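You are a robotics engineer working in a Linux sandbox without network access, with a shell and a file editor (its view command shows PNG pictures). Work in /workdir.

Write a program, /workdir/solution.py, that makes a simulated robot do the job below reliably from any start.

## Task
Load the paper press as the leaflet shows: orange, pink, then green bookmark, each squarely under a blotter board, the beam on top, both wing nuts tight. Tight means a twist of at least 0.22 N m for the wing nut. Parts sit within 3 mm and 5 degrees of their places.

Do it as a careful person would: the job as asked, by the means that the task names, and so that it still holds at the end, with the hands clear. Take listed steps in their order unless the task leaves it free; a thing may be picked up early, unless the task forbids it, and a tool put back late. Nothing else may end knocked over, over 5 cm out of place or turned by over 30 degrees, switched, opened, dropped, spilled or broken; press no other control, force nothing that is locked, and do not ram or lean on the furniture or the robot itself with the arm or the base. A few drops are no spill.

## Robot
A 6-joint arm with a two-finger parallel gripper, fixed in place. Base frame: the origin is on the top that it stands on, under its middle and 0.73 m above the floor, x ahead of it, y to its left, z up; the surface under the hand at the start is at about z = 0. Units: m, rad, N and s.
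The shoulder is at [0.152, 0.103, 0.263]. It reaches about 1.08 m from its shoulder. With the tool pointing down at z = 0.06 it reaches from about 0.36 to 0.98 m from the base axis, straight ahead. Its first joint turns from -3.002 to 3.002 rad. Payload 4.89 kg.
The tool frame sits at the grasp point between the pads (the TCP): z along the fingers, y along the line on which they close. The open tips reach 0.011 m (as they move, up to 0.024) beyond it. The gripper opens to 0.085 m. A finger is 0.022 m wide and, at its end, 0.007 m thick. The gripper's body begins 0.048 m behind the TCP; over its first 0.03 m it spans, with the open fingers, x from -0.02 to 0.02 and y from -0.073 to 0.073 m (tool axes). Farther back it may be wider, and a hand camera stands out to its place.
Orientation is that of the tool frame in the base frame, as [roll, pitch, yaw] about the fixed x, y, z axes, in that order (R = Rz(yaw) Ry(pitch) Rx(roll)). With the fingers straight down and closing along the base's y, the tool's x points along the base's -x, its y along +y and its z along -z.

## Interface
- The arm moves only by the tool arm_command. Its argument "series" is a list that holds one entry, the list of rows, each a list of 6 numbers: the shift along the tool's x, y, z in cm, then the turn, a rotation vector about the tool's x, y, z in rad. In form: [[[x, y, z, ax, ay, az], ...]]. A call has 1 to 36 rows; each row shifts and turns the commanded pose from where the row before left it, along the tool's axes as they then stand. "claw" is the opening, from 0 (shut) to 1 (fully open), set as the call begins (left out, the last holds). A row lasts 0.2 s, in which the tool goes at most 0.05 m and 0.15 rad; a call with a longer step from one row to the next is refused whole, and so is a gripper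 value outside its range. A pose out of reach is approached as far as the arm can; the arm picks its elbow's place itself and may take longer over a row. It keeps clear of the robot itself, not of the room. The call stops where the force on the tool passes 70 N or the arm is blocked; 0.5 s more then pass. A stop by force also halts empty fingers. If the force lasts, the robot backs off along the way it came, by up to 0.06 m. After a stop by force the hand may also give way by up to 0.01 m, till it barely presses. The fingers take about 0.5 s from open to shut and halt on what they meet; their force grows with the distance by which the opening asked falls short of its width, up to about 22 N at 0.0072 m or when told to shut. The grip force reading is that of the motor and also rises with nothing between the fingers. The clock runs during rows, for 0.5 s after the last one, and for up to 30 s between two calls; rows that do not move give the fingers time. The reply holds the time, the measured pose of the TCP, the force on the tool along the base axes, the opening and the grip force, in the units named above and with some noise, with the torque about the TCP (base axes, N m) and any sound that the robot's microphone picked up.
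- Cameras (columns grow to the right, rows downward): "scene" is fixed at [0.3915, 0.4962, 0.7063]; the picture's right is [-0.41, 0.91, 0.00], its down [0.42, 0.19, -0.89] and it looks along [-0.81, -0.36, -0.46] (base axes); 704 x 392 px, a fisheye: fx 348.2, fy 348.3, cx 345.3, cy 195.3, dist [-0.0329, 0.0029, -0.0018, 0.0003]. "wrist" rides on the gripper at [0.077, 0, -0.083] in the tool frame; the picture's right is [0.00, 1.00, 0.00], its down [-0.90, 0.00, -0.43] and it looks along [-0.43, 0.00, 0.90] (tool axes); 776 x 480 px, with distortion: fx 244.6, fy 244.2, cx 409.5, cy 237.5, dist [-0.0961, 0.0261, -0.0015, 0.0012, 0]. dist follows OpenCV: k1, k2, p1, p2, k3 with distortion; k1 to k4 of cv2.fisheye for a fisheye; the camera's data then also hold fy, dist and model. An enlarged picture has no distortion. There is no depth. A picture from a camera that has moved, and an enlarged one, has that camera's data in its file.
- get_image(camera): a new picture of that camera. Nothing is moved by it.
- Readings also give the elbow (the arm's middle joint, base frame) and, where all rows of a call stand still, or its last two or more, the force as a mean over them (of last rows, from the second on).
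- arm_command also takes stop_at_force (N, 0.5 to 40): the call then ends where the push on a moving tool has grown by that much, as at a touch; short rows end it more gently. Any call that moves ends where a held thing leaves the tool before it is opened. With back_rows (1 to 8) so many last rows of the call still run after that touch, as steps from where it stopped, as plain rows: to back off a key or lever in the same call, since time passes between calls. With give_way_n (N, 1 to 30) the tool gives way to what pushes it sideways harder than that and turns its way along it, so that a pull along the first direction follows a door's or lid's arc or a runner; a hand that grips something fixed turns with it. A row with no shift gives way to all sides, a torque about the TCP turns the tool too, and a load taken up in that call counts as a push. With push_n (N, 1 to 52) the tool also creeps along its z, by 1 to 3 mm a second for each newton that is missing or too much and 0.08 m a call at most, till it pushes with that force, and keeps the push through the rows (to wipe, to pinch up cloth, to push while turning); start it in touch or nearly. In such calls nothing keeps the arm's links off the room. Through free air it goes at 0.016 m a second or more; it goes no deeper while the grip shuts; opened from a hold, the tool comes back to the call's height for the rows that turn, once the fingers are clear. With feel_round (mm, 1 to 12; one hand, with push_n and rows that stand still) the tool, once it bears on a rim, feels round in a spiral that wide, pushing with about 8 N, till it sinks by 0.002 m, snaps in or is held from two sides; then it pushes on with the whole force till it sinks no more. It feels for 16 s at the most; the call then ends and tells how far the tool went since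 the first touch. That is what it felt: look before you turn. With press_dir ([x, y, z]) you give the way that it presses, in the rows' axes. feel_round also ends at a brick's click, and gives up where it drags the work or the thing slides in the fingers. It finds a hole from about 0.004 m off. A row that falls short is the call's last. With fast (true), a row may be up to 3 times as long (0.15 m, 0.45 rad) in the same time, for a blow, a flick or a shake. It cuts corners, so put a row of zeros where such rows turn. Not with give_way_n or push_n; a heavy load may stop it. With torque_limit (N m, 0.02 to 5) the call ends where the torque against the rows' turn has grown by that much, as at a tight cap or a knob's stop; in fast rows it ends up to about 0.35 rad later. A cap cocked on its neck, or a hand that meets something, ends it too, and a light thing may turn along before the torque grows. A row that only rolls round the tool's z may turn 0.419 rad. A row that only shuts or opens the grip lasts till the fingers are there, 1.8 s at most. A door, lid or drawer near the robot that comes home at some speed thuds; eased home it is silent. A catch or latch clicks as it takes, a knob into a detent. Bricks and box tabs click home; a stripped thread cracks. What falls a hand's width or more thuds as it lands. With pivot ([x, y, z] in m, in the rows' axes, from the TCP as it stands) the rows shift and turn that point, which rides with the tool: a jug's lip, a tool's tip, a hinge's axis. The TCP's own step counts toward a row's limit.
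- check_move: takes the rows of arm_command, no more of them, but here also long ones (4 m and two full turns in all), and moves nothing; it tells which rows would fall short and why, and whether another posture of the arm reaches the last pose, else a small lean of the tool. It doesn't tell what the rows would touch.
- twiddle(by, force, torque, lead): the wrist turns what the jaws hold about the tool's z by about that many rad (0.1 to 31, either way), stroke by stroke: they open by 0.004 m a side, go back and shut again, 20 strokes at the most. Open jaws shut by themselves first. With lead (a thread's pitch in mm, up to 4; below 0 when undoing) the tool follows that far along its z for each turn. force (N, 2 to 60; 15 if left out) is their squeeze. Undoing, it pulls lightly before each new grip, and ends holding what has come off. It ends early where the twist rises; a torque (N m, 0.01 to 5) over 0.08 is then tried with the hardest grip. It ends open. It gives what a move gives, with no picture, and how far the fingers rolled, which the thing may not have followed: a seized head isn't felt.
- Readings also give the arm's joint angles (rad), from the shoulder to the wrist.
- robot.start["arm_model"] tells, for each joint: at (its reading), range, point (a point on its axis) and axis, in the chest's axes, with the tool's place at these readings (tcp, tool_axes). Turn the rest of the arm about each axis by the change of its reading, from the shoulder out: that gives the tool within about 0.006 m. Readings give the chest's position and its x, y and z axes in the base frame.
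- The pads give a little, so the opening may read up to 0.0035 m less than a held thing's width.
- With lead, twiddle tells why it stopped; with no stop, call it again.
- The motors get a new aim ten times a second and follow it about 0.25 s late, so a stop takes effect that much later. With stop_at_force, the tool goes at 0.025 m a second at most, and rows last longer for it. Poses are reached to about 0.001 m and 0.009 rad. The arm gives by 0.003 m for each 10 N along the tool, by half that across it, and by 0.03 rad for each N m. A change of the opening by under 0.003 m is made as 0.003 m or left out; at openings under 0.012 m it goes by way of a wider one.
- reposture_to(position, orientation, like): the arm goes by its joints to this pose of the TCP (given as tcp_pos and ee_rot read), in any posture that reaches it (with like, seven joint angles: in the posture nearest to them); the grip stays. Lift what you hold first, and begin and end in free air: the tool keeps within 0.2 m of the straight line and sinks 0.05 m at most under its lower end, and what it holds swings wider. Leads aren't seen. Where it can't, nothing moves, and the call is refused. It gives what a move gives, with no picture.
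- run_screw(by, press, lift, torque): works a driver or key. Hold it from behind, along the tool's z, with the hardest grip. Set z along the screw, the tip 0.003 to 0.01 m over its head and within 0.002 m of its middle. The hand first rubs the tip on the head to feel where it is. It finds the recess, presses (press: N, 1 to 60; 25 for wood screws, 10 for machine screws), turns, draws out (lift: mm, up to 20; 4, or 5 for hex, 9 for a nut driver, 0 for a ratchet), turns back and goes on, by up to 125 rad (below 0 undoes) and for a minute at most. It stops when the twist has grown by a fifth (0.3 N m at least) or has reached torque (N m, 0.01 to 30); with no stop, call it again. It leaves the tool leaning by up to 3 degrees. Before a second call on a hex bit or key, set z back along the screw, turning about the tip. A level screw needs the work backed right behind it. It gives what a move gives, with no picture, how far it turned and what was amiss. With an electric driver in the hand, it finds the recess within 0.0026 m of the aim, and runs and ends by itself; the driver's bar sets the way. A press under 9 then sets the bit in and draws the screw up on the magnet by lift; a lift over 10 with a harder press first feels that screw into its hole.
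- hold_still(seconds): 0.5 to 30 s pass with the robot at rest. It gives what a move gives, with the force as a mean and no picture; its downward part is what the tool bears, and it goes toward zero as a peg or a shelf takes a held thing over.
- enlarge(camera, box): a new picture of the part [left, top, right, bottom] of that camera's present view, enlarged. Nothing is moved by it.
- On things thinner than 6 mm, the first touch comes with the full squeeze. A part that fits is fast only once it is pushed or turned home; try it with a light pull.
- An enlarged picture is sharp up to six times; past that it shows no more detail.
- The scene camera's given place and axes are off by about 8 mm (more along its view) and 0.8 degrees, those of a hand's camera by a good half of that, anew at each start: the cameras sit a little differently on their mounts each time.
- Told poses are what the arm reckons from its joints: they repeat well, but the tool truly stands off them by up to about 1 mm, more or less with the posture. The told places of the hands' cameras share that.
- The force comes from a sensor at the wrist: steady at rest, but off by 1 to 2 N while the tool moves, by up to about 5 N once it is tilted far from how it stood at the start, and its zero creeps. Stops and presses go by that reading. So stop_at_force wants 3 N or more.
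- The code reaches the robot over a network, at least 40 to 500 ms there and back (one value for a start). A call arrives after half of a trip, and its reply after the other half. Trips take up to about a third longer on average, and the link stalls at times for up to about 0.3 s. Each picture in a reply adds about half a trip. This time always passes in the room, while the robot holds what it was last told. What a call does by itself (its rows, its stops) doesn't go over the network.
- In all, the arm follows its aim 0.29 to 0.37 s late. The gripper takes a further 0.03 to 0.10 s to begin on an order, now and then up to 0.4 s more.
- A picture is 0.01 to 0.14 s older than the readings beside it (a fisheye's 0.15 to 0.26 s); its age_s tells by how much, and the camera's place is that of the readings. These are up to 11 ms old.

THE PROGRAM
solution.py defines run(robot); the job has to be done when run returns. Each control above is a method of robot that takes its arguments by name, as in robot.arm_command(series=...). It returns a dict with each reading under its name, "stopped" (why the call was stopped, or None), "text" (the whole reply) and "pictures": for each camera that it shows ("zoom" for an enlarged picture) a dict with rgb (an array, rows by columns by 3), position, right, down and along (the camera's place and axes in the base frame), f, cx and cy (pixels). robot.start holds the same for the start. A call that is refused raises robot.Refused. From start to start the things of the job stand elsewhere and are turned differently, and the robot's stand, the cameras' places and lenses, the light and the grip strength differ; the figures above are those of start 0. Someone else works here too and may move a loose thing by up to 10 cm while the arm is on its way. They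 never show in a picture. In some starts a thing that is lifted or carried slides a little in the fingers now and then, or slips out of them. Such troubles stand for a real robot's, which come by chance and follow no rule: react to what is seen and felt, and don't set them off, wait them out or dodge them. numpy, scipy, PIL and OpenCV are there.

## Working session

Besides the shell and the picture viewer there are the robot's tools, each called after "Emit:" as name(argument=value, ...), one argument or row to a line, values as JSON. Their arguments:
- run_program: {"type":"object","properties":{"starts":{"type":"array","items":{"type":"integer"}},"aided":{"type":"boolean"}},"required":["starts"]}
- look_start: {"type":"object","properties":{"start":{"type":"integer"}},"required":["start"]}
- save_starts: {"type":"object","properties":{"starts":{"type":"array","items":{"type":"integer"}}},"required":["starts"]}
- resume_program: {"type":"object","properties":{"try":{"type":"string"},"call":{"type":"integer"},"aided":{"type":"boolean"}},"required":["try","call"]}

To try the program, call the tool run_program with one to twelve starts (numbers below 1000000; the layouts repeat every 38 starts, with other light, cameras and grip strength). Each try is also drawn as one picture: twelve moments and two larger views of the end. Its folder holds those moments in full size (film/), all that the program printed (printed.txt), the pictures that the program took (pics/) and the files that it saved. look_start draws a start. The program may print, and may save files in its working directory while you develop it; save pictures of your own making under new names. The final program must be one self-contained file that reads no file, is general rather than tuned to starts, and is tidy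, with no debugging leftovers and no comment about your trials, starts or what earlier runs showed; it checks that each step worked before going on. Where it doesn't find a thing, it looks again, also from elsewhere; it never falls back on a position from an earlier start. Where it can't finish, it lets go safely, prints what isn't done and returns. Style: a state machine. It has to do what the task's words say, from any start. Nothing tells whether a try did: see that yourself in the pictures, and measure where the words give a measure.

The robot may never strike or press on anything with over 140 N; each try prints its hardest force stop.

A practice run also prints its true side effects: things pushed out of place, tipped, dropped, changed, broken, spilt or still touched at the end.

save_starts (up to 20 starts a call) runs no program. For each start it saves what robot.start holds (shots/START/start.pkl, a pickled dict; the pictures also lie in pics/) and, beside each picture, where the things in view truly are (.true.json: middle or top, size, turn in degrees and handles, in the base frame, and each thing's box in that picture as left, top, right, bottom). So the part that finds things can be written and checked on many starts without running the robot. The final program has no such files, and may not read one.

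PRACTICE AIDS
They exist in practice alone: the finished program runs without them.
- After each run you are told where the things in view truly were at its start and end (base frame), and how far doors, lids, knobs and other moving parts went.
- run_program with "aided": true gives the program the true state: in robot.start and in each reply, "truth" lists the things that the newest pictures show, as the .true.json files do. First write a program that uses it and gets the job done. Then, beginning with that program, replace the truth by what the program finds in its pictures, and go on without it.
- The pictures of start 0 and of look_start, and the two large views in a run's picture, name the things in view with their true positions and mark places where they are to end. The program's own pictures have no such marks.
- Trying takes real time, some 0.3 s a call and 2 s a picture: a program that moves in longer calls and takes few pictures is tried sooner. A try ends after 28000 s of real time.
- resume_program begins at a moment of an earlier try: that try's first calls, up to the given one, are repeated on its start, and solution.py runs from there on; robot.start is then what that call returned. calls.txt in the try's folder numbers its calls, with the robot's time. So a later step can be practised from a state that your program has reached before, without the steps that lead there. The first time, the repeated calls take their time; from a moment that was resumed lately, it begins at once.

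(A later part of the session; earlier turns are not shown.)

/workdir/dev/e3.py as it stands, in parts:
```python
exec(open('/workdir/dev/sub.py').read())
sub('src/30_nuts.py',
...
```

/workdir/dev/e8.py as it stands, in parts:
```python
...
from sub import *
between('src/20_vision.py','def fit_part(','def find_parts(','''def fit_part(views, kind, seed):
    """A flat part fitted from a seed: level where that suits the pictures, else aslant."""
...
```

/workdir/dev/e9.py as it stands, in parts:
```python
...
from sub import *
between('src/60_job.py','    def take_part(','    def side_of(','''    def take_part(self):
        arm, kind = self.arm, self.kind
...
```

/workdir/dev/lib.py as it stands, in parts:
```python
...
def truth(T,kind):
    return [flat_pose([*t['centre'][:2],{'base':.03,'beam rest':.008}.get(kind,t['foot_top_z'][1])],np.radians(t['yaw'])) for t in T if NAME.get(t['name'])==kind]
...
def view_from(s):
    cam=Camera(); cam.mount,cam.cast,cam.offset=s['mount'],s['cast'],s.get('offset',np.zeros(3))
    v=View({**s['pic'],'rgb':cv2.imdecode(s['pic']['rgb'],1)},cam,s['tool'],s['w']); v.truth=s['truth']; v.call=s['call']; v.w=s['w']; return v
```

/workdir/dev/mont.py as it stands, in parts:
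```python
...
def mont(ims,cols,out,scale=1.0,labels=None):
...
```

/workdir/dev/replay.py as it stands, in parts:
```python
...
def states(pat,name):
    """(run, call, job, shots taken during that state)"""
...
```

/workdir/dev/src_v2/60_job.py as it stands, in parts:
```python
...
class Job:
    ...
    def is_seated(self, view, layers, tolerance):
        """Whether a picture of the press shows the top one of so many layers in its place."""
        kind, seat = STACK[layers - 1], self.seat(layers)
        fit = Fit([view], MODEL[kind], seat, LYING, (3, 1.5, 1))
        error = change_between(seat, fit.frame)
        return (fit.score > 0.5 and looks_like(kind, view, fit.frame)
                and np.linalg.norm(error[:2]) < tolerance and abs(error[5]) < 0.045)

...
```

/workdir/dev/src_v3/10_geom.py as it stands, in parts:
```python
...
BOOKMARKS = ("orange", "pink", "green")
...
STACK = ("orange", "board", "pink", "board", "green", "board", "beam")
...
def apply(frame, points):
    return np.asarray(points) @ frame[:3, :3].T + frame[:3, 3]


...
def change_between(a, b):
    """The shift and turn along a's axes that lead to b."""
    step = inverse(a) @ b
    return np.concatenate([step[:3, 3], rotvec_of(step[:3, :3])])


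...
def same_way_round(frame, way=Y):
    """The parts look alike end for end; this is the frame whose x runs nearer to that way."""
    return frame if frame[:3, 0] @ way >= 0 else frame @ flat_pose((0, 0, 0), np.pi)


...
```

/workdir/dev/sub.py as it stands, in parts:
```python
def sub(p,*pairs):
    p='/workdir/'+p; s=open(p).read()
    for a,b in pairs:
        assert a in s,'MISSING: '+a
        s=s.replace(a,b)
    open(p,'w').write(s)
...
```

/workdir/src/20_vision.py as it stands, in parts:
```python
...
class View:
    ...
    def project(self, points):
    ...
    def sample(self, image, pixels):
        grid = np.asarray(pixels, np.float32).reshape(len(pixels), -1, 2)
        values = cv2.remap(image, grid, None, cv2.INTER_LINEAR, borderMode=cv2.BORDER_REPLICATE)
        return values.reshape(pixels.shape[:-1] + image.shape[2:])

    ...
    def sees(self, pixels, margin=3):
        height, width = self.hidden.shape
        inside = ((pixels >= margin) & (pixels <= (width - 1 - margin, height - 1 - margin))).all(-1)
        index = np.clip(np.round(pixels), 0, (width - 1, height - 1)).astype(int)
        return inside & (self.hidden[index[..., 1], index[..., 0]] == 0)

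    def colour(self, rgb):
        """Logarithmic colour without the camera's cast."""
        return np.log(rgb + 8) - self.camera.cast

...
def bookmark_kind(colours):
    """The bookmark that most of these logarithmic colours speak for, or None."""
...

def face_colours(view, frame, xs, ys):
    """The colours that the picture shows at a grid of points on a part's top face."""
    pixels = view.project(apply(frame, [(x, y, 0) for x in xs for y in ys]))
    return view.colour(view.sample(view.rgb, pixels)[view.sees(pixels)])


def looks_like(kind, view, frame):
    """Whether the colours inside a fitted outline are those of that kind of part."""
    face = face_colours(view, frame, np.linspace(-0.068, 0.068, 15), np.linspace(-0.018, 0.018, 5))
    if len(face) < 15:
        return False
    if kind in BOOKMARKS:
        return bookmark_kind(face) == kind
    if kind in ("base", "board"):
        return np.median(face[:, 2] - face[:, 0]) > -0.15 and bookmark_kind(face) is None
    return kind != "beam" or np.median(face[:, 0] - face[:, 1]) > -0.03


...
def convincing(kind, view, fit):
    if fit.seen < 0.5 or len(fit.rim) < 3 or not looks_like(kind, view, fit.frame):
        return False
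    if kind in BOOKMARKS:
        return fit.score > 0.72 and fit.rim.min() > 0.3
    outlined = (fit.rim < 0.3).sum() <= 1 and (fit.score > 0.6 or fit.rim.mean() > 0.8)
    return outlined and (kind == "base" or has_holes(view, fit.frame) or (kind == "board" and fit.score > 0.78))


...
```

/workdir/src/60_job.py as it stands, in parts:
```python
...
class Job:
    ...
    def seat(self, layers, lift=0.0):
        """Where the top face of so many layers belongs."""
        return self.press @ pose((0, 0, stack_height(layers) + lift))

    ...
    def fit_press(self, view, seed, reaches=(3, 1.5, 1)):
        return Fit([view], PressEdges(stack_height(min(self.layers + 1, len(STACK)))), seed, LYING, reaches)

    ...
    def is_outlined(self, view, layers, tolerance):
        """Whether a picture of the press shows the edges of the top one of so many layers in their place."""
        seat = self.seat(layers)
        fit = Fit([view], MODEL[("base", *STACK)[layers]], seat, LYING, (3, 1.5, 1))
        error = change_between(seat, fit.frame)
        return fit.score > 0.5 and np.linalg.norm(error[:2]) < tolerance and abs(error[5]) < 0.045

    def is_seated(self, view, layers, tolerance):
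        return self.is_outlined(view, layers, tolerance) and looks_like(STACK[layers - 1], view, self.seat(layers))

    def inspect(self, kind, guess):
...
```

```bash
cd /workdir && cat build.py dev/trace.py dev/x_drop.py dev/lib.py dev/replay.py dev/t_seat.py dev/sub.py dev/lg.sh dev/at.py dev/sum.py; ls dev runs | head -120
```

```text
"""build.py [extra.py ...] [RUN:call] : solution.py = src/*.py (+ test drivers) (+ state to resume from)"""
import sys,glob,pickle,base64,zlib
s=''.join(open(f).read() for f in sorted(glob.glob('/workdir/src/*.py')))
for a in sys.argv[1:]:
    if ':' in a:
        run,call=a.split(':'); S=[x for x in pickle.load(open(f'/workdir/runs/{run}/states.pkl','rb')) if x[0]==int(call)][-1]
        print('resume',S[:2]); s+='\nimport pickle,base64,zlib\n_RESUME=pickle.loads(zlib.decompress(base64.b64decode(%r)))\n'%base64.b64encode(zlib.compress(pickle.dumps(S)))
for f in sys.argv[1:]:
    if ':' not in f: s+='\n\n'+open(f).read()
open('/workdir/solution.py','w').write(s)
compile(s,'solution.py','exec')
print(len(s.splitlines()),'lines')
# ---- dev tracing (not part of the final program)
import pickle as _pk, time as _t, traceback as _tb
_LOG=open('log.txt','w'); _SHOTS=[]
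np.set_printoptions(precision=2,suppress=True,linewidth=200)
def _log(*a): print(*a,file=_LOG,flush=True)
def _fr(f): return '(%.1f %.1f %.1f|%.1f %.1f %.1f)'%(*(f[:3,3]*1e3),*np.degrees(rotvec_of(f[:3,:3] if f[2,2]>-.2 else f[:3,:3]@np.diag([1.,-1,-1]))))
def _sh(v):
    if isinstance(v,np.ndarray) and v.shape==(4,4): return _fr(v)
    if isinstance(v,(float,np.floating)): return '%.4f'%v
    if isinstance(v,(list,tuple)): return '['+' '.join(_sh(x) for x in v[:6])+']'
    if isinstance(v,Fit): return 'Fit%s s%.2f seen%.2f %s'%(_fr(v.frame),v.score,v.seen,v.sides)
    if isinstance(v,np.ndarray) and v.shape==(3,): return str(np.round(v*1e3))
    if callable(v): return getattr(v,'__name__','fn')
    return str(v)[:60] if isinstance(v,(str,int,bool,np.ndarray,np.bool_,type(None))) else type(v).__name__
_note=Arm.note; _N=[0,0.]
def _note2(s,r):
    _note(s,r); _N[1]=r['time_s']
    extra=[l for l in r['text'].split('\n') if l.split(':')[0] not in ('time_s','tcp_pos','ee_rot','ft_force','wrist_torque','gripper_width','grip_force','joint angles','elbow','chest position','chest axes',"joints allow a turn about the tool's z of")]
    _log('      #%d t%.1f %s w%.1f g%.1f F%s Tz%.3f q6 %.2f %s'%(_N[0],r['time_s'],_fr(s.tool),s.opening*1e3,s.squeeze,s.force,s.torque[2],s.roll,' / '.join(extra)))
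Arm.note=_note2
_vo=Arm.view_of
def _vo2(s,r):
    v=_vo(s,r); p=r['pictures'].get('zoom') or r['pictures']['wrist']; v.index=len(_SHOTS)
    _SHOTS.append(dict(pic={**p,'rgb':cv2.imencode('.png',np.asarray(p['rgb']))[1]},tool=s.tool.copy(),w=s.opening,mount=s.camera.mount.copy(),cast=s.camera.cast.copy(),offset=s.camera.offset.copy(),truth=r.get('truth'),call=_N[0]))
    _log('      #%d picture %d'%(_N[0],v.index)); return v
Arm.view_of=_vo2
def _wrap(owner,name):
    f=getattr(owner,name) if not isinstance(owner,dict) else owner[name]
    def g(*a,**k):
        if not isinstance(owner,dict) and name not in _QUIET: _log('>',name,*[_sh(x) for x in a[1:]])
        t0=_t.process_time()
        try: r=f(*a,**k)
        except Setback as e: _log('  !',name,'SETBACK',e); raise
        except Exception: _log(_tb.format_exc()); raise
        x=''
        if name=='measure_held': x=_fr(a[0].arm.held)
        if name=='take_nut': g_=a[0].grip; x='tips %s stands %s span %.4f %s'%(g_.by_tips,g_.stands_it,g_.span,_fr(g_.tool))
        if name=='turn_nut': x=_fr(a[0].threaded[a[1]])
        if name=='check_press': x=_fr(a[0].press)
        _log('  <',name,_sh(r),x,'(%.1fs)'%(_t.process_time()-t0)); return r
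    g.__name__=name
    if isinstance(owner,dict): owner[name]=g
    else: setattr(owner,name,g)
_QUIET=('way_clear','measure_held','check_press','press_is_unchanged','is_seated','is_outlined','brass_seen')
for _n,_f in list(vars(Job).items()):
    if callable(_f) and not _n.startswith('_') and _n not in ('seat','press_points','sightings','is_loose','grips_for','hover','overview','obstacles','stud','over_stud','press_boxes','fit_press','is_untried','is_wanted','choose','parking_poses','let_go','side_of','floor_at','forget_nut','brass_in','nut_views','in_lane','seated_tool'): _wrap(Job,_n)
for _n in ('find_parts','calibrate','find_nut','fit_nut','brass_spots'): _wrap(globals(),_n)
class _Count:
    def __init__(s,r): s._r=r; s.start=r.start; s.Refused=r.Refused
    def __getattr__(s,n):
        def f(**k): _N[0]+=1; return getattr(s._r,n)(**k)
        return f
def _freeze(o):
    if isinstance(o,(Job,Arm,Camera,View,NutGrip)):
        d={k:_freeze(v) for k,v in vars(o).items() if k not in ('robot','overviews','rgb','hidden') and not (k=='camera' and isinstance(o,View)) and not callable(v)}
        return ('OBJ',type(o).__name__,d)
    return copy.deepcopy(o)
def _thaw(o):
    if isinstance(o,tuple) and len(o)==3 and isinstance(o[0],str) and o[0]=='OBJ':
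        x=object.__new__(globals()[o[1]]); x.__dict__.update({k:_thaw(v) for k,v in o[2].items()}); return x
    return o
_STATES=[]; _RESUME=globals().get('_RESUME'); _JOB=[]
_init=Job.__init__
def _init2(s,robot):
    _JOB.append(s)
    if _RESUME is None: return _init(s,robot)
    class _NoArm:
        def __init__(s,r): pass
    A=globals()['Arm']; globals()['Arm']=_NoArm; _init(s,robot); globals()['Arm']=A
    s.__dict__.update(_thaw(_RESUME[2]).__dict__); a=s.arm; a.robot=robot; a.first_view.camera=a.camera; a.first_view.rgb=np.zeros((480,776,3)); _N[0]=_RESUME[0]
    first=getattr(s,_RESUME[1])
    def once():
        del s.choose; return first
    s.choose=once
Job.__init__=_init2
def _state(name):
    f=getattr(Job,name)
    def g(s):
        _STATES.append((_N[0],name,_freeze(s))); _log('== STATE',name,'at call',_N[0]); return f(s)
    g.__name__=name; setattr(Job,name,g)
for _n in list(vars(Job)):
    if _n.split('_')[0] in ('find','take','lay','park','start','finish','recover','drag','carry_part','review','screw','tighten','put','slide','topple') and _n!='put_fingertips' or _n in ('check_layer','carry_part','check_nuts'): _state(_n)
_run=run
def run(robot):
    try: _run(_Count(robot))
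    except Exception: _log(_tb.format_exc()); print(_tb.format_exc()[-500:])
    finally:
        _pk.dump(_SHOTS,open('shots.pkl','wb')); _pk.dump(_STATES,open('states.pkl','wb'))
def _reaches(s,*targets):
    t=s.robot.check_move(series=s.series(s.path(targets,0.2,0.4)))['text']; ok='fall short' not in t
    if not ok: _log('   unreachable',_fr(targets[-1]),t.replace('\n',' ')[:200])
    return ok
Arm.reaches=_reaches
# dev: skip the nuts, and let each part fall once somewhere between the lane and its seat
PATIENCE=32
_rng=[]; _dropped=set()
_choose=Job.choose
def _choose2(s):
    if s.press is not None and s.stacked: return None
    if s.press is not None and s.layers==0: s.standing=[pose((1,1,0))]*2
    return _choose(s)
_choose2.__name__='choose'; Job.choose=_choose2
_lay=Job.lay_part
def lay_part(s):
    if not _rng: _rng.append(np.random.default_rng(int(abs(s.arm.first_view.tool[:3,3]).sum()*1e5)))
    r=_rng[0]; arm=s.arm
    if s.layers in _dropped: return _lay(s)
    _dropped.add(s.layers); side=s.side_of(s.part); u=r.uniform(0,.085)*side
    lift=CARRY_LIFT if s.kind in BOOKMARKS else STUD_TOP-stack_height(s.layers)+.012
    off=flat_pose((r.normal(0,.003),u,0),r.normal(0,.05))
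    goal=s.seat(s.layers+1,lift)@off@inverse(arm.held)
    arm.move(shifted(arm.tool,Z*(goal[2,3]-arm.tool[2,3])),goal)
    _log('DROP %d %s %.0f'%(s.layers,s.kind,u*1e3))
    arm.grip(arm.opening+.012)
    raise Setback('no drop')
Job.lay_part=lay_part
import sys,glob,pickle,time
sys.path.insert(0,'/workdir/dev')
for _f in sorted(glob.glob('/workdir/src/*.py')): exec(compile(open(_f).read(),_f,'exec'))
from mont import mont,pic
np.set_printoptions(precision=2,suppress=True,linewidth=170)
def mkview(r,cam): return View(pic(r),cam,pose(*r['tool']),r.get('w',.085))
def draw(view,fits,scale=1):
    im=cv2.resize(np.clip(view.rgb,0,255).astype(np.uint8),None,fx=scale,fy=scale)
    for f in fits:
        for m in f.matches:
            if m.view is view:
                u=view.project(apply(f.frame,m.points));ag=m.agree(f.frame)
                for p,a,v in zip(u,ag,m.visible): cv2.circle(im,tuple(np.round((p+.5)*scale-.5).astype(int)),1,(0,255,0) if a else (255,0,0) if v else (0,0,255),-1)
    return im
def data():
    for f in sorted(glob.glob('/workdir/runs/012_*/shots.pkl')): yield int(f.split('start')[1].split('/')[0]),pickle.load(open(f,'rb'))
NAME={'press base':'base','blotter board':'board','press beam':'beam','beam rest':'beam rest','orange bookmark':'orange','pink bookmark':'pink','green bookmark':'green'}
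def truth(T,kind):
    return [flat_pose([*t['centre'][:2],{'base':.03,'beam rest':.008}.get(kind,t['foot_top_z'][1])],np.radians(t['yaw'])) for t in T if NAME.get(t['name'])==kind]
def shots(run):
    """views of a traced run"""
    S=pickle.load(open(glob.glob(f'/workdir/runs/{run}')[0]+'/shots.pkl','rb')); out=[]
    for s in S:
        cam=Camera(); cam.mount,cam.cast,cam.offset=s['mount'],s['cast'],s.get('offset',np.zeros(3))
        v=View({**s['pic'],'rgb':cv2.imdecode(s['pic']['rgb'],1)},cam,s['tool'],s['w']); v.truth=s['truth']; v.call=s['call']; v.w=s['w']; out.append(v)
    return out
def F6(x,y,z,a,b,c): return pose(np.array([x,y,z])/1e3,turn(np.radians([a,b,c])))
def view_from(s):
    cam=Camera(); cam.mount,cam.cast,cam.offset=s['mount'],s['cast'],s.get('offset',np.zeros(3))
    v=View({**s['pic'],'rgb':cv2.imdecode(s['pic']['rgb'],1)},cam,s['tool'],s['w']); v.truth=s['truth']; v.call=s['call']; v.w=s['w']; return v
exec(open('/workdir/dev/lib.py').read())
import re,os
def thaw(o):
    if isinstance(o,tuple) and len(o)==3 and isinstance(o[0],str) and o[0]=='OBJ':
        x=object.__new__(globals()[o[1]]); x.__dict__.update({k:thaw(v) for k,v in o[2].items()}); return x
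    return o
def states(pat,name):
    """(run, call, job, shots taken during that state)"""
    for d in sorted(glob.glob('/workdir/runs/%s*'%pat)):
        if not os.path.exists(d+'/states.pkl'): continue
        S=pickle.load(open(d+'/states.pkl','rb')); P=pickle.load(open(d+'/shots.pkl','rb'))
        for i,(c,n,o) in enumerate(S):
            if n==name:
                end=S[i+1][0] if i+1<len(S) else 1e9
                yield d.split('/')[-1],c,thaw(o),[s for s in P if c<s['call']<=end]
exec(open('/workdir/dev/replay.py').read())
ims=[];lab=[]
for pat in ('035','036'):
  for run,c,J,P in states(pat,'check_layer'):
    if J.kind not in BOOKMARKS or not P: continue
    v=view_from(P[-1]); J.press=J.fit_press(v,J.press).frame; seat=J.seat(J.layers+1)
    T=truth(v.truth,J.kind); B=truth(v.truth,'base')
    if not T or not B: continue
    e=change_between(same_way_round(B[0]),same_way_round(T[0])); f=Fit([v],MODEL[J.kind],seat,LYING,(3,1.5,1)); ok=J.is_seated(v,J.layers+1,.002)
    print(run,c,J.kind,'true %.0f %.0f %.0fdeg'%(e[0]*1e3,e[1]*1e3,np.degrees(e[5])),ok,'s%.2f'%f.score,f.sides,change_between(seat,f.frame)[[0,1,5]]*1e3)
    if ok and np.abs(e[:2]).max()>.0025: ims.append(draw(v,[f])[:,200:580]); lab.append(c)
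if ims: mont(ims[:8],4,'/workdir/pics/m.png',1,lab)
def sub(p,*pairs):
    p='/workdir/'+p; s=open(p).read()
    for a,b in pairs:
        assert a in s,'MISSING: '+a
        s=s.replace(a,b)
    open(p,'w').write(s)
def between(p,a,b,new):
    """replace from marker a up to (not incl.) marker b"""
    p='/workdir/'+p; s=open(p).read(); i=s.index(a); j=s.index(b,i) if b else len(s)
    open(p,'w').write(s[:i]+new+s[j:])
#!/bin/bash
# lg.sh RUN from to [all] : log between two calls
awk -v a=$2 -v b=$3 -v all=$4 '{ if (match($0,/^ +#[0-9]+/)) { n=substr($0,RSTART,RLENGTH); gsub(/[ #]/,"",n); n+=0; isn=1 } else isn=0; if (n>=a && n<=b && (all!="" || !isn || $0 ~ /stopped|reach|heard|picture/)) print }' /workdir/runs/$1*/log.txt | sed 's/the force on the tool changed by as much as was asked.*/FORCE/; s/; the commanded pose.*//; s/ mean force.*//; s/^ \+/ /' | cut -c1-200
"""at.py cols scale RUN:call ... : pictures by call number"""
exec(open('/workdir/dev/lib.py').read())
ims=[];lab=[];C={}
for a in sys.argv[3:]:
    run,calls=a.split(':')
    S=C.setdefault(run,pickle.load(open(glob.glob(f'/workdir/runs/{run}')[0]+'/shots.pkl','rb')))
    for c in calls.split(','):
        s=min(S,key=lambda s:abs(s['call']-int(c))); ims.append(view_from(s).rgb); lab.append(s['call'])
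mont(ims,int(sys.argv[1]),'/workdir/pics/m.png',float(sys.argv[2]),lab); print([i.shape for i in ims])
"""sum.py RUN : states and setbacks of each start of a run"""
import sys,glob,re
for d in sorted(glob.glob('/workdir/runs/%s_*'%sys.argv[1])):
    try: L=open(d+'/log.txt').read().split('\n')
    except: print(d,'no log'); continue
    out=[];last=None
    for i,l in enumerate(L):
        m=re.match(r'== STATE (\w+) at call (\d+)',l)
        if m:
            n=m[1]
            if n=='recover': out.append('\n   !! %s: %s ->'%(m[2],re.sub(r'.*SETBACK ','',L[i-1])[:70]))
            elif n!=last and (len(sys.argv)>2 or n.split('_')[0] in ('find','drag','park','review','finish','put','start','slide','topple')): out.append('%s:%s'%(n.replace('find_','f'),m[2]))
            last=n
        if l.startswith('DROP'): out.append('\n '+l)
        if 'heard' in l: out.append('[%s@%s]'%(re.search(r'heard: (\w+)',l)[1],l.split()[0]))
        if 'Traceback' in l: out.append('TRACEBACK')
    print(d.split('/')[-1],' '.join(out))
dev:
at.py
base.py
cal.pkl
e1.py
e2.py
e3.py
e4.py
e5.py
e6.py
e7.py
e8.py
e9.py
lg.sh
lib.py
lookset.pkl
meas.py
meas2.py
meas3.py
mont.py
nuts.py
nutset.pkl
nutset.py
replay.py
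show.py
slips.py
src_v1
src_v2
src_v3
sub.py
sum.py
t_a.py
t_b.py
t_c.py
t_cal.py
t_col.py
t_lean.py
t_nut.py
t_plan.py
t_seat.py
t_side.py
t_spots.py
t_top.py
t_v.py
trace.py
x0.npy
x1.npy
x_cal.py
x_drop.py
x_free.py
x_pinch.py
x_reach.py
x_set.py
x_stick.py
x_thread.py

runs:
002_start1
004_start0
005_start0
006_start0
007_start10
007_start2
007_start28
008_start12
008_start13
008_start14
008_start19
008_start22
008_start23
008_start25
008_start3
008_start31
008_start32
008_start37
008_start6
009_start11
010_start11
011_start11
012_start11
012_start12
012_start14
012_start19
012_start2
012_start23
012_start25
012_start28
013_start0
013_start11
014_start0
014_start11
015_start5
016_start11
016_start14
016_start5
017_start5
018_start11
018_start14
018_start5
019_start11
020_start11
020_start28
021_start1
021_start7
022_start7
023_start7
024_start7
025_start7
026_start7
027_start7
028_start7
029_start7
030_start7
031_start7
032_start0
032_start1
032_start11
032_start14
033_start0
033_start1
```

```bash
cd /workdir && time python dev/t_seat.py 2>&1 | cut -c1-170 | head -100
```

```text
035_start0 493 orange true -0 -1 -1deg True s1.00 [1. 1. 1. 1.] [-0.1  -0.55 -3.12]
035_start0 564 pink true -0 -1 0deg True s1.00 [1. 1. 1. 1.] [ 0.05 -0.08 -2.19]
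035_start0 612 green true 1 -1 0deg True s0.91 [0.82 0.95 0.9  1.  ] [ 0.31 -0.73  0.11]
035_start11 130 orange true -0 -1 -1deg True s1.00 [1. 1. 1. 1.] [ 0.04 -0.4  -3.65]
035_start11 180 pink true 0 0 0deg True s0.84 [1. 1. 0. 1.] [0.05 0.12 1.06]
035_start11 248 green true -0 -1 0deg True s0.94 [0.82 1.   1.   1.  ] [-0.14 -0.97  2.38]
035_start12 89 orange true 0 -1 0deg True s1.00 [1. 1. 1. 1.] [-0.05 -0.36 -1.07]
035_start12 136 pink true 0 0 0deg True s1.00 [1. 1. 1. 1.] [-0.89  0.21 -0.84]
035_start12 210 green true -1 0 0deg True s0.89 [1.  1.  0.3 1. ] [-0.55  0.05  0.16]
035_start16 107 orange true 1 0 0deg True s1.00 [1. 1. 1. 1.] [0.37 0.17 1.08]
035_start16 157 pink true 0 0 0deg True s1.00 [1. 1. 1. 1.] [-0.04  0.67 -0.94]
035_start16 216 green true 0 0 0deg True s0.98 [0.95 1.   1.   1.  ] [ 0.43 -0.24  4.42]
035_start28 218 orange true -1 0 0deg True s1.00 [1. 1. 1. 1.] [-0.66 -0.1   0.3 ]
035_start28 296 pink true 0 0 0deg True s1.00 [1. 1. 1. 1.] [-0.45  0.09 -2.02]
035_start28 370 green true -1 0 0deg True s0.77 [0.32 1.   1.   1.  ] [-0.62 -0.34  5.1 ]
035_start4 106 orange true 0 0 0deg True s1.00 [1. 1. 1. 1.] [-0.06  0.33  0.04]
035_start4 158 pink true 0 -1 0deg True s1.00 [1. 1. 1. 1.] [-0.32 -0.19  5.77]
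035_start4 214 green true 0 -1 -1deg True s0.94 [0.91 1.   0.8  1.  ] [-0.09 -0.35  0.54]
036_start0 112 orange true -0 -1 0deg True s1.00 [1. 1. 1. 1.] [-0.23 -0.34  2.01]
036_start11 160 orange true 0 1 0deg True s1.00 [1. 1. 1. 1.] [0.15 0.78 0.53]
036_start11 241 pink true 5 2 -2deg False s0.78 [0.82 1.   1.   0.  ] [  1.93   1.89 -22.99]
036_start11 255 pink true 2 1 -1deg False s0.92 [0.77 1.   1.   1.  ] [  1.8    0.92 -12.92]
036_start11 269 pink true 2 1 -1deg True s0.98 [0.95 1.   1.   1.  ] [ 1.3   0.87 -6.52]
036_start12 55 orange true 0 3 0deg False s0.47 [0.59 0.36 0.   0.9 ] [-0.04  1.97 14.48]
036_start12 69 orange true 1 1 0deg True s1.00 [1. 1. 1. 1.] [ 0.22  0.8  -4.77]
036_start12 200 pink true 0 0 0deg True s1.00 [1. 1. 1. 1.] [-0.5   0.27 -0.84]
036_start15 106 orange true 1 -1 0deg True s1.00 [1. 1. 1. 1.] [ 0.52 -0.06 -1.05]
036_start15 189 pink true 6 17 2deg True s0.64 [1.   0.23 1.   0.4 ] [-0.21  1.08  4.73]
036_start15 325 green true 1 -1 0deg True s0.88 [0.64 1.   1.   1.  ] [ 0.57 -0.07  0.86]
036_start16 45 orange true 2 11 -1deg True s0.75 [1.   0.36 1.   0.8 ] [ 1.3   0.93 -3.11]
036_start2 55 orange true 0 2 0deg False s0.92 [0.91 1.   1.   0.7 ] [-0.58  2.11  2.71]
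036_start2 70 orange true 0 0 0deg True s1.00 [1. 1. 1. 1.] [0.07 0.59 2.22]
036_start20 75 orange true 1 0 0deg True s1.00 [1. 1. 1. 1.] [0.84 0.73 3.09]
036_start26 55 orange true 2 3 -1deg True s0.75 [1.   0.27 1.   1.  ] [ 0.95  0.96 -2.19]
036_start26 178 pink true 2 12 -2deg True s0.67 [1.   0.18 1.   0.7 ] [ 0.69  0.57 -1.72]
036_start3 103 orange true -1 0 0deg True s1.00 [1. 1. 1. 1.] [-0.77  0.34  0.82]
036_start4 83 orange true 1 -1 0deg True s1.00 [1. 1. 1. 1.] [ 0.38 -0.38  0.9 ]
036_start4 256 pink true 0 -1 0deg True s0.95 [0.86 1.   1.   1.  ] [ 0.3  -0.51  0.64]
036_start8 45 orange true -0 13 -1deg True s0.72 [1.   0.23 1.   0.9 ] [-1.23  1.05 -2.14]
036_start8 206 pink true 0 -1 0deg True s1.00 [1. 1. 1. 1.] [ 0.18 -0.56 -0.05]
036_start8 327 green true 0 0 0deg True s0.94 [0.86 1.   0.9  1.  ] [-0.08  0.02  1.17]
036_start9 115 orange true 0 0 0deg True s1.00 [1. 1. 1. 1.] [ 0.09  0.65 -4.27]
036_start9 190 pink true 4 11 6deg True s0.69 [1.   0.41 0.9  0.4 ] [-0.23  1.29 -2.37]
real	0m4.908s
user	0m3.566s
sys	0m0.987s
```

View /workdir/pics/m.png

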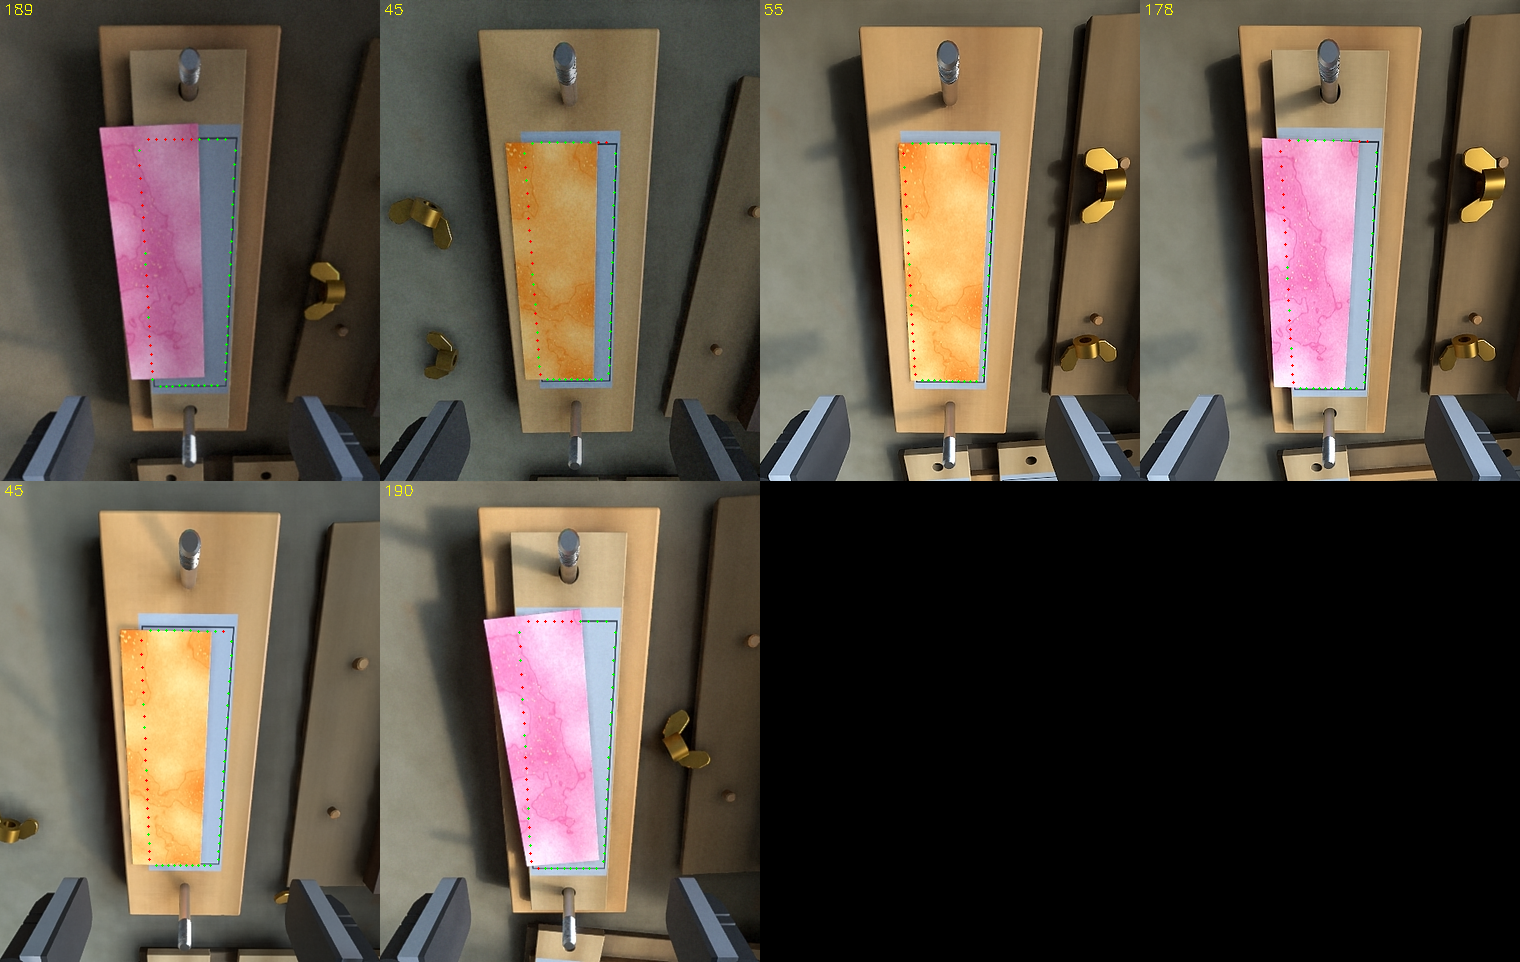

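```bash
cd /workdir && cat > dev/t_seat2.py <<'E'
exec(open('/workdir/dev/replay.py').read())
def shares(view,frame,inset=.0023):
    long,short=np.linspace(-.07,.07,29),np.linspace(-.02,.02,17)
    out=[]
    for xs,ys in ((long,[-.025+inset]),(long,[.025-inset]),([-.075+inset],short),([.075-inset],short)):
        c=face_colours(view,frame,xs,ys)
        if not len(c): out.append(-1); continue
        r,g,b=c.T; out.append(((b-g>.03)&(g-r>.03)).mean())
    return np.array(out)
for pat in ('032','033','034','035','036'):
  for run,c,J,P in states(pat,'check_layer'):
    if J.kind not in BOOKMARKS or not P: continue
    v=view_from(P[-1]); J.press=J.fit_press(v,J.press).frame; seat=J.seat(J.layers+1)
    T=truth(v.truth,J.kind); B=truth(v.truth,'base')
    if not T or not B: continue
    e=change_between(same_way_round(B[0]),same_way_round(T[0]))
    bl=face_colours(v,J.seat(J.layers),[-.0785,.0785],np.linspace(-.02,.02,9)); 
    m=np.median(bl,0)
    print(run,c,J.kind,'true %.0f %.0f %.0fdeg'%(e[0]*1e3,e[1]*1e3,np.degrees(e[5])),shares(v,seat),'blotter b-g %.2f g-r %.2f'%(m[2]-m[1],m[1]-m[0]),np.exp(m).round())
E
python dev/t_seat2.py 2>&1 | cut -c1-150
```

```text
033_start0 164 orange true 1 -1 0deg [0. 0. 0. 0.] blotter b-g 0.22 g-r 0.13 [173. 196. 245.]
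033_start0 268 pink true 1 -1 0deg [0. 0. 0. 0.] blotter b-g 0.23 g-r 0.13 [179. 204. 257.]
033_start0 316 green true 1 -1 0deg [0.1  0.   0.   0.12] blotter b-g 0.23 g-r 0.14 [165. 189. 237.]
033_start1 111 orange true 0 0 0deg [0. 0. 0. 0.] blotter b-g 0.14 g-r 0.10 [218. 241. 277.]
033_start1 186 pink true 1 -1 -1deg [0. 0. 0. 0.] blotter b-g 0.16 g-r 0.10 [214. 236. 276.]
033_start1 232 green true -1 -0 0deg [0.17 0.59 0.47 0.35] blotter b-g 0.14 g-r 0.13 [212. 241. 277.]
033_start11 107 orange true -1 -1 0deg [0. 0. 0. 0.] blotter b-g 0.20 g-r 0.14 [196. 226. 276.]
033_start11 154 pink true 0 0 -1deg [0. 0. 0. 0.] blotter b-g 0.20 g-r 0.12 [206. 233. 283.]
033_start14 150 orange true 0 0 0deg [0. 0. 0. 0.] blotter b-g 0.07 g-r 0.11 [223. 248. 266.]
033_start14 267 pink true 0 0 0deg [0. 0. 0. 0.] blotter b-g 0.13 g-r 0.11 [210. 234. 267.]
033_start14 317 green true -0 -1 0deg [0.24 0.41 0.41 0.35] blotter b-g 0.14 g-r 0.13 [203. 231. 267.]
035_start0 493 orange true -0 -1 -1deg [0. 0. 0. 0.] blotter b-g 0.21 g-r 0.13 [185. 212. 262.]
035_start0 564 pink true -0 -1 0deg [0. 0. 0. 0.] blotter b-g 0.23 g-r 0.13 [169. 193. 242.]
035_start0 612 green true 1 -1 0deg [0.07 0.   0.   0.12] blotter b-g 0.22 g-r 0.14 [164. 188. 234.]
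035_start11 130 orange true -0 -1 -1deg [0. 0. 0. 0.] blotter b-g 0.21 g-r 0.13 [198. 225. 277.]
035_start11 180 pink true 0 0 0deg [0. 0. 0. 0.] blotter b-g 0.21 g-r 0.13 [192. 219. 270.]
035_start11 248 green true -0 -1 0deg [0.21 0.83 0.18 0.71] blotter b-g 0.19 g-r 0.14 [206. 237. 285.]
035_start12 89 orange true 0 -1 0deg [0. 0. 0. 0.] blotter b-g 0.21 g-r 0.11 [201. 224. 276.]
035_start12 136 pink true 0 0 0deg [0. 0. 0. 0.] blotter b-g 0.21 g-r 0.09 [183. 200. 247.]
035_start12 210 green true -1 0 0deg [0.21 0.45 0.18 0.47] blotter b-g 0.20 g-r 0.14 [182. 209. 255.]
035_start16 107 orange true 1 0 0deg [0. 0. 0. 0.] blotter b-g 0.24 g-r 0.13 [120. 137. 173.]
035_start16 157 pink true 0 0 0deg [0. 0. 0. 0.] blotter b-g 0.24 g-r 0.12 [128. 144. 184.]
035_start16 216 green true 0 0 0deg [0. 0. 0. 0.] blotter b-g 0.23 g-r 0.14 [137. 158. 199.]
035_start28 218 orange true -1 0 0deg [0. 0. 0. 0.] blotter b-g 0.22 g-r 0.11 [173. 194. 241.]
035_start28 296 pink true 0 0 0deg [0. 0. 0. 0.] blotter b-g 0.22 g-r 0.13 [168. 191. 238.]
035_start28 370 green true -1 0 0deg [0.14 0.   0.   0.18] blotter b-g 0.21 g-r 0.14 [176. 203. 251.]
035_start4 106 orange true 0 0 0deg [0. 0. 0. 0.] blotter b-g 0.23 g-r 0.12 [161. 182. 229.]
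035_start4 158 pink true 0 -1 0deg [0. 0. 0. 0.] blotter b-g 0.24 g-r 0.13 [158. 179. 229.]
035_start4 214 green true 0 -1 -1deg [0.03 0.   0.   0.12] blotter b-g 0.24 g-r 0.14 [173. 198. 251.]
036_start0 112 orange true -0 -1 0deg [0. 0. 0. 0.] blotter b-g 0.22 g-r 0.12 [172. 194. 241.]
036_start11 160 orange true 0 1 0deg [0. 0. 0. 0.] blotter b-g 0.21 g-r 0.13 [195. 223. 275.]
036_start11 241 pink true 5 2 -2deg [0.31 0.03 1.   0.  ] blotter b-g 0.20 g-r -0.01 [214. 212. 260.]
036_start11 255 pink true 2 1 -1deg [0.1  0.03 0.53 0.  ] blotter b-g 0.16 g-r 0.13 [213. 242. 285.]
036_start11 269 pink true 2 1 -1deg [0.   0.   0.06 0.  ] blotter b-g 0.21 g-r 0.14 [184. 212. 262.]
036_start12 55 orange true 0 3 0deg [0.76 0.   0.   0.  ] blotter b-g 0.19 g-r 0.10 [197. 217. 263.]
036_start12 69 orange true 1 1 0deg [0. 0. 0. 0.] blotter b-g 0.22 g-r 0.11 [184. 205. 255.]
036_start12 200 pink true 0 0 0deg [0. 0. 0. 0.] blotter b-g 0.22 g-r 0.09 [191. 209. 260.]
036_start15 106 orange true 1 -1 0deg [0. 0. 0. 0.] blotter b-g 0.27 g-r 0.17 [ 99. 117. 153.]
036_start15 189 pink true 6 17 2deg [1.   0.   1.   0.35] blotter b-g 0.28 g-r 0.17 [102. 121. 161.]
036_start15 325 green true 1 -1 0deg [0.   0.   0.   0.18] blotter b-g 0.28 g-r 0.17 [112. 133. 176.]
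036_start16 45 orange true 2 11 -1deg [1.   0.   0.18 0.12] blotter b-g 0.23 g-r 0.13 [121. 137. 174.]
036_start2 55 orange true 0 2 0deg [0. 0. 0. 0.] blotter b-g 0.25 g-r 0.15 [155. 181. 232.]
036_start2 70 orange true 0 0 0deg [0. 0. 0. 0.] blotter b-g 0.24 g-r 0.16 [162. 190. 242.]
036_start20 75 orange true 1 0 0deg [0. 0. 0. 0.] blotter b-g 0.27 g-r 0.18 [148. 177. 232.]
036_start26 55 orange true 2 3 -1deg [1. 0. 0. 0.] blotter b-g 0.26 g-r 0.15 [156. 182. 237.]
036_start26 178 pink true 2 12 -2deg [1.   0.   0.24 0.12] blotter b-g 0.27 g-r 0.16 [161. 189. 247.]
036_start3 103 orange true -1 0 0deg [0. 0. 0. 0.] blotter b-g 0.24 g-r 0.08 [153. 165. 211.]
036_start4 83 orange true 1 -1 0deg [0. 0. 0. 0.] blotter b-g 0.24 g-r 0.13 [169. 191. 243.]
036_start4 256 pink true 0 -1 0deg [0. 0. 0. 0.] blotter b-g 0.24 g-r 0.13 [173. 197. 252.]
036_start8 45 orange true -0 13 -1deg [1.   0.   0.24 0.18] blotter b-g 0.21 g-r 0.08 [181. 197. 242.]
036_start8 206 pink true 0 -1 0deg [0. 0. 0. 0.] blotter b-g 0.21 g-r 0.11 [171. 192. 237.]
036_start8 327 green true 0 0 0deg [0. 0. 0. 0.] blotter b-g 0.21 g-r 0.12 [171. 193. 237.]
036_start9 115 orange true 0 0 0deg [0. 0. 0. 0.] blotter b-g 0.23 g-r 0.12 [161. 182. 228.]
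036_start9 190 pink true 4 11 6deg [1.   0.   0.82 0.35] blotter b-g 0.23 g-r 0.10 [187. 208. 261.]
```

```bash
cd /workdir && cat > dev/t_seat3.py <<'E'
exec(open('/workdir/dev/replay.py').read())
ims=[]
for pat,cc in (('033_start1',232),('033_start14',317),('035_start11',248),('035_start12',210),('035_start28',370),('036_start15',325)):
  for run,c,J,P in states(pat,'check_layer'):
    if c!=cc or run!=pat: continue
    v=view_from(P[-1]); J.press=J.fit_press(v,J.press).frame; seat=J.seat(J.layers+1)
    ims.append(v.rgb[:,230:550])
    px=v.project(apply(seat,[(x,.0227,0) for x in np.linspace(-.07,.07,8)]))
    print(run,v.camera.cast); print(v.sample(v.rgb,px).round().astype(int).tolist())
    px=v.project(apply(J.seat(J.layers),[(x,0,0) for x in (-.0785,.0785)])); print('   blotter',v.sample(v.rgb,px).round().astype(int).tolist())
mont(ims,6,'/workdir/pics/m.png',.8)
E
python dev/t_seat3.py
```

```text
033_start1 [ 0.03  0.03 -0.06]
[[127, 217, 177], [232, 255, 253], [218, 254, 246], [205, 255, 239], [226, 253, 249], [183, 249, 223], [229, 254, 252], [225, 253, 246]]
   blotter [[209, 241, 254], [214, 241, 253]]
033_start14 [-0.02  0.04 -0.01]
[[118, 209, 177], [211, 255, 255], [187, 253, 243], [179, 254, 238], [202, 255, 252], [168, 246, 228], [206, 252, 252], [207, 255, 255]]
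   blotter [[190, 232, 255], [187, 230, 255]]
035_start11 [ 0.06  0.03 -0.08]
[[135, 218, 172], [232, 251, 244], [223, 254, 245], [209, 251, 239], [232, 254, 251], [193, 253, 230], [243, 253, 253], [239, 255, 253]]
   blotter [[212, 237, 254], [208, 236, 254]]
035_start12 [ 0.05  0.04 -0.09]
[[116, 199, 150], [211, 236, 221], [195, 235, 208], [175, 227, 197], [206, 239, 217], [165, 227, 190], [196, 238, 215], [195, 234, 213]]
   blotter [[188, 217, 221], [183, 207, 225]]
035_start28 [-0.02  0.04 -0.02]
[[94, 179, 149], [181, 241, 225], [165, 233, 213], [153, 223, 204], [174, 240, 221], [149, 222, 200], [181, 241, 225], [173, 236, 220]]
   blotter [[166, 203, 238], [164, 203, 238]]
036_start15 [ 0.08  0.03 -0.11]
[[88, 146, 109], [160, 201, 174], [151, 198, 170], [134, 184, 158], [155, 199, 172], [130, 183, 153], [152, 193, 167], [153, 192, 166]]
   blotter [[114, 131, 152], [107, 123, 146]]
```

View /workdir/pics/m.png

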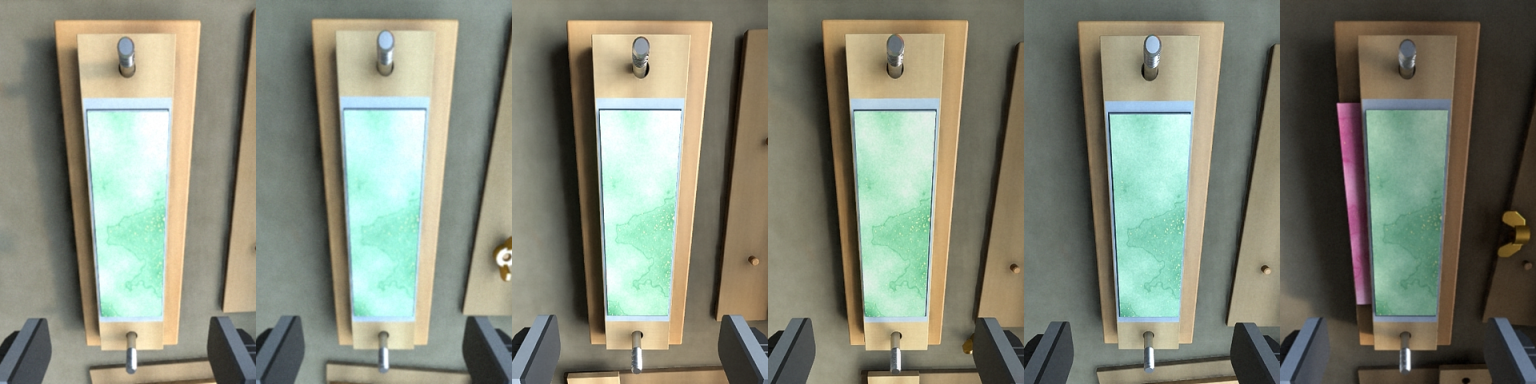

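```bash
cd /workdir && cat > dev/e10.py <<'E'
exec(open('/workdir/dev/sub.py').read())
sub('src/20_vision.py',
('''def face_colours(view, frame, xs, ys):
    """The colours that the picture shows at a grid of points on a part's top face."""
    pixels = view.project(apply(frame, [(x, y, 0) for x in xs for y in ys]))
    return view.colour(view.sample(view.rgb, pixels)[view.sees(pixels)])
''','''def face_pixels(view, frame, xs, ys):
    """What the picture shows at a grid of points on a part's top face."""
    pixels = view.project(apply(frame, [(x, y, 0) for x in xs for y in ys]))
    return view.sample(view.rgb, pixels)[view.sees(pixels)]


def face_colours(view, frame, xs, ys):
    return view.colour(face_pixels(view, frame, xs, ys))


def shows_blotter(view, frame):
    """Whether the blue of a blotter shows just inside any edge of a bookmark's outline."""
    along, across = np.linspace(-0.07, 0.07, 29), np.linspace(-0.02, 0.02, 17)
    for xs, ys in ((along, [-0.0225]), (along, [0.0225]), ([-0.0725], across), ([0.0725], across)):
        rgb = face_pixels(view, frame, xs, ys)
        red, green, blue = view.colour(rgb).T
        bluish = (rgb[:, 2] > rgb[:, 1] + 2) & ((blue - green > 0.12) | (rgb[:, 2] > 248)) & (green - red > 0.03)
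        if bluish.sum() > 0.35 * len(xs) * len(ys):
            return True
    return False
'''),
('''        return bookmark_kind(face) == kind
''','''        return bookmark_kind(face) == kind
'''),
('''        return fit.score > 0.72 and fit.rim.min() > 0.3
''','''        return fit.score > 0.72 and fit.rim.min() > 0.3 and not shows_blotter(view, fit.frame)
'''))
sub('src/60_job.py',
('''        return self.is_outlined(view, layers, tolerance) and looks_like(STACK[layers - 1], view, self.seat(layers))
''','''        kind, seat = STACK[layers - 1], self.seat(layers)
        return (self.is_outlined(view, layers, tolerance) and looks_like(kind, view, seat)
                and not (kind in BOOKMARKS and shows_blotter(view, seat)))
'''))
E
python dev/e10.py
cat > dev/t_seat2.py <<'E'
exec(open('/workdir/dev/replay.py').read())
def shares(view,frame):
    along, across = np.linspace(-0.07, 0.07, 29), np.linspace(-0.02, 0.02, 17); out=[]
    for xs, ys in ((along, [-0.0225]), (along, [0.0225]), ([-0.0725], across), ([0.0725], across)):
        rgb = face_pixels(view, frame, xs, ys)
        red, green, blue = view.colour(rgb).T
        out.append(((rgb[:, 2] > rgb[:, 1] + 2) & ((blue - green > 0.12) | (rgb[:, 2] > 248)) & (green - red > 0.03)).sum()/(len(xs)*len(ys)))
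    return np.array(out)
for pat in ('032','033','034','035','036'):
  for run,c,J,P in states(pat,'check_layer'):
    if not P: continue
    v=view_from(P[-1]); J.press=J.fit_press(v,J.press).frame; seat=J.seat(J.layers+1)
    if J.kind=='board':
        s=shares(v,seat)
        if s.min()<.9: print('   board',run,c,s)
    if J.kind not in BOOKMARKS: continue
    T=truth(v.truth,J.kind); B=truth(v.truth,'base')
    if not T or not B: continue
    e=change_between(same_way_round(B[0]),same_way_round(T[0])); s=shares(v,seat)
    if s.max()>0 or np.abs(e[:2]).max()>.002: print(run,c,J.kind,'true %.0f %.0f %.0fdeg'%(e[0]*1e3,e[1]*1e3,np.degrees(e[5])),s,J.is_seated(v,J.layers+1,.002))
E
python dev/t_seat2.py 2>&1 | cut -c1-150
```

```text
   board 033_start1 210 [0.86 0.93 0.94 1.  ]
   board 033_start14 190 [0. 0. 1. 0.]
   board 033_start14 243 [0.   0.03 0.   0.  ]
   board 035_start11 211 [1.   0.17 1.   0.59]
   board 036_start11 181 [0.31 0.   1.   0.  ]
036_start11 241 pink true 5 2 -2deg [0.24 0.03 1.   0.  ] False
036_start11 255 pink true 2 1 -1deg [0. 0. 0. 0.] False
036_start11 269 pink true 2 1 -1deg [0. 0. 0. 0.] True
   board 036_start11 326 [0. 0. 0. 0.]
036_start12 55 orange true 0 3 0deg [0. 0. 0. 0.] False
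   board 036_start12 92 [0.21 0.   1.   0.  ]
036_start15 189 pink true 6 17 2deg [1.   0.   1.   0.35] False
   board 036_start15 212 [1.   0.07 1.   0.35]
   board 036_start15 348 [0.34 0.03 1.   0.  ]
036_start16 45 orange true 2 11 -1deg [1.   0.   0.18 0.12] False
036_start2 55 orange true 0 2 0deg [0. 0. 0. 0.] False
   board 036_start2 93 [0. 0. 1. 0.]
036_start26 55 orange true 2 3 -1deg [1. 0. 0. 0.] False
   board 036_start26 102 [1.   0.03 1.   0.  ]
036_start26 178 pink true 2 12 -2deg [1.   0.   0.24 0.12] False
   board 036_start4 112 [0. 0. 1. 0.]
036_start8 45 orange true -0 13 -1deg [1.   0.   0.24 0.18] False
036_start9 190 pink true 4 11 6deg [1.   0.   0.76 0.35] False
```

```bash
cd /workdir && cat > dev/t_seat3.py <<'E'
exec(open('/workdir/dev/replay.py').read())
ims=[]
for pat,cc in (('033_start14',190),('033_start14',243),('033_start14',292),('035_start11',211),('036_start11',255),('036_start12',55)):
  for run,c,J,P in states(pat,'check_layer'):
    if c!=cc or run!=pat: continue
    v=view_from(P[-1]); J.press=J.fit_press(v,J.press).frame; seat=J.seat(J.layers+1)
    ims.append(v.rgb[:,230:550])
    px=v.project(apply(seat,[(x,.0227,0) for x in np.linspace(-.07,.07,8)]))
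    print(run,v.camera.cast); print(v.sample(v.rgb,px).round().astype(int).tolist())
mont(ims,6,'/workdir/pics/m.png',.8)
E
python dev/t_seat3.py
```

```text
033_start14 [-0.02  0.04 -0.01]
[[225, 237, 217], [251, 250, 192], [255, 255, 208], [252, 216, 139], [254, 223, 149], [255, 251, 185], [255, 223, 146], [252, 208, 134]]
033_start14 [-0.02  0.04 -0.01]
[[212, 255, 255], [214, 255, 255], [214, 252, 255], [213, 254, 253], [214, 254, 255], [212, 255, 255], [211, 253, 254], [215, 255, 255]]
035_start11 [ 0.06  0.03 -0.08]
[[225, 248, 253], [232, 252, 254], [235, 254, 255], [233, 253, 255], [236, 255, 255], [233, 251, 252], [235, 254, 255], [232, 252, 253]]
036_start11 [ 0.06  0.03 -0.09]
[[253, 253, 254], [250, 227, 251], [245, 193, 243], [255, 227, 255], [253, 205, 252], [253, 254, 254], [255, 203, 254], [255, 231, 255]]
036_start12 [ 0.05  0.04 -0.09]
[[255, 240, 161], [253, 248, 188], [255, 244, 175], [255, 207, 122], [255, 227, 146], [253, 237, 161], [254, 215, 132], [245, 182, 98]]
```

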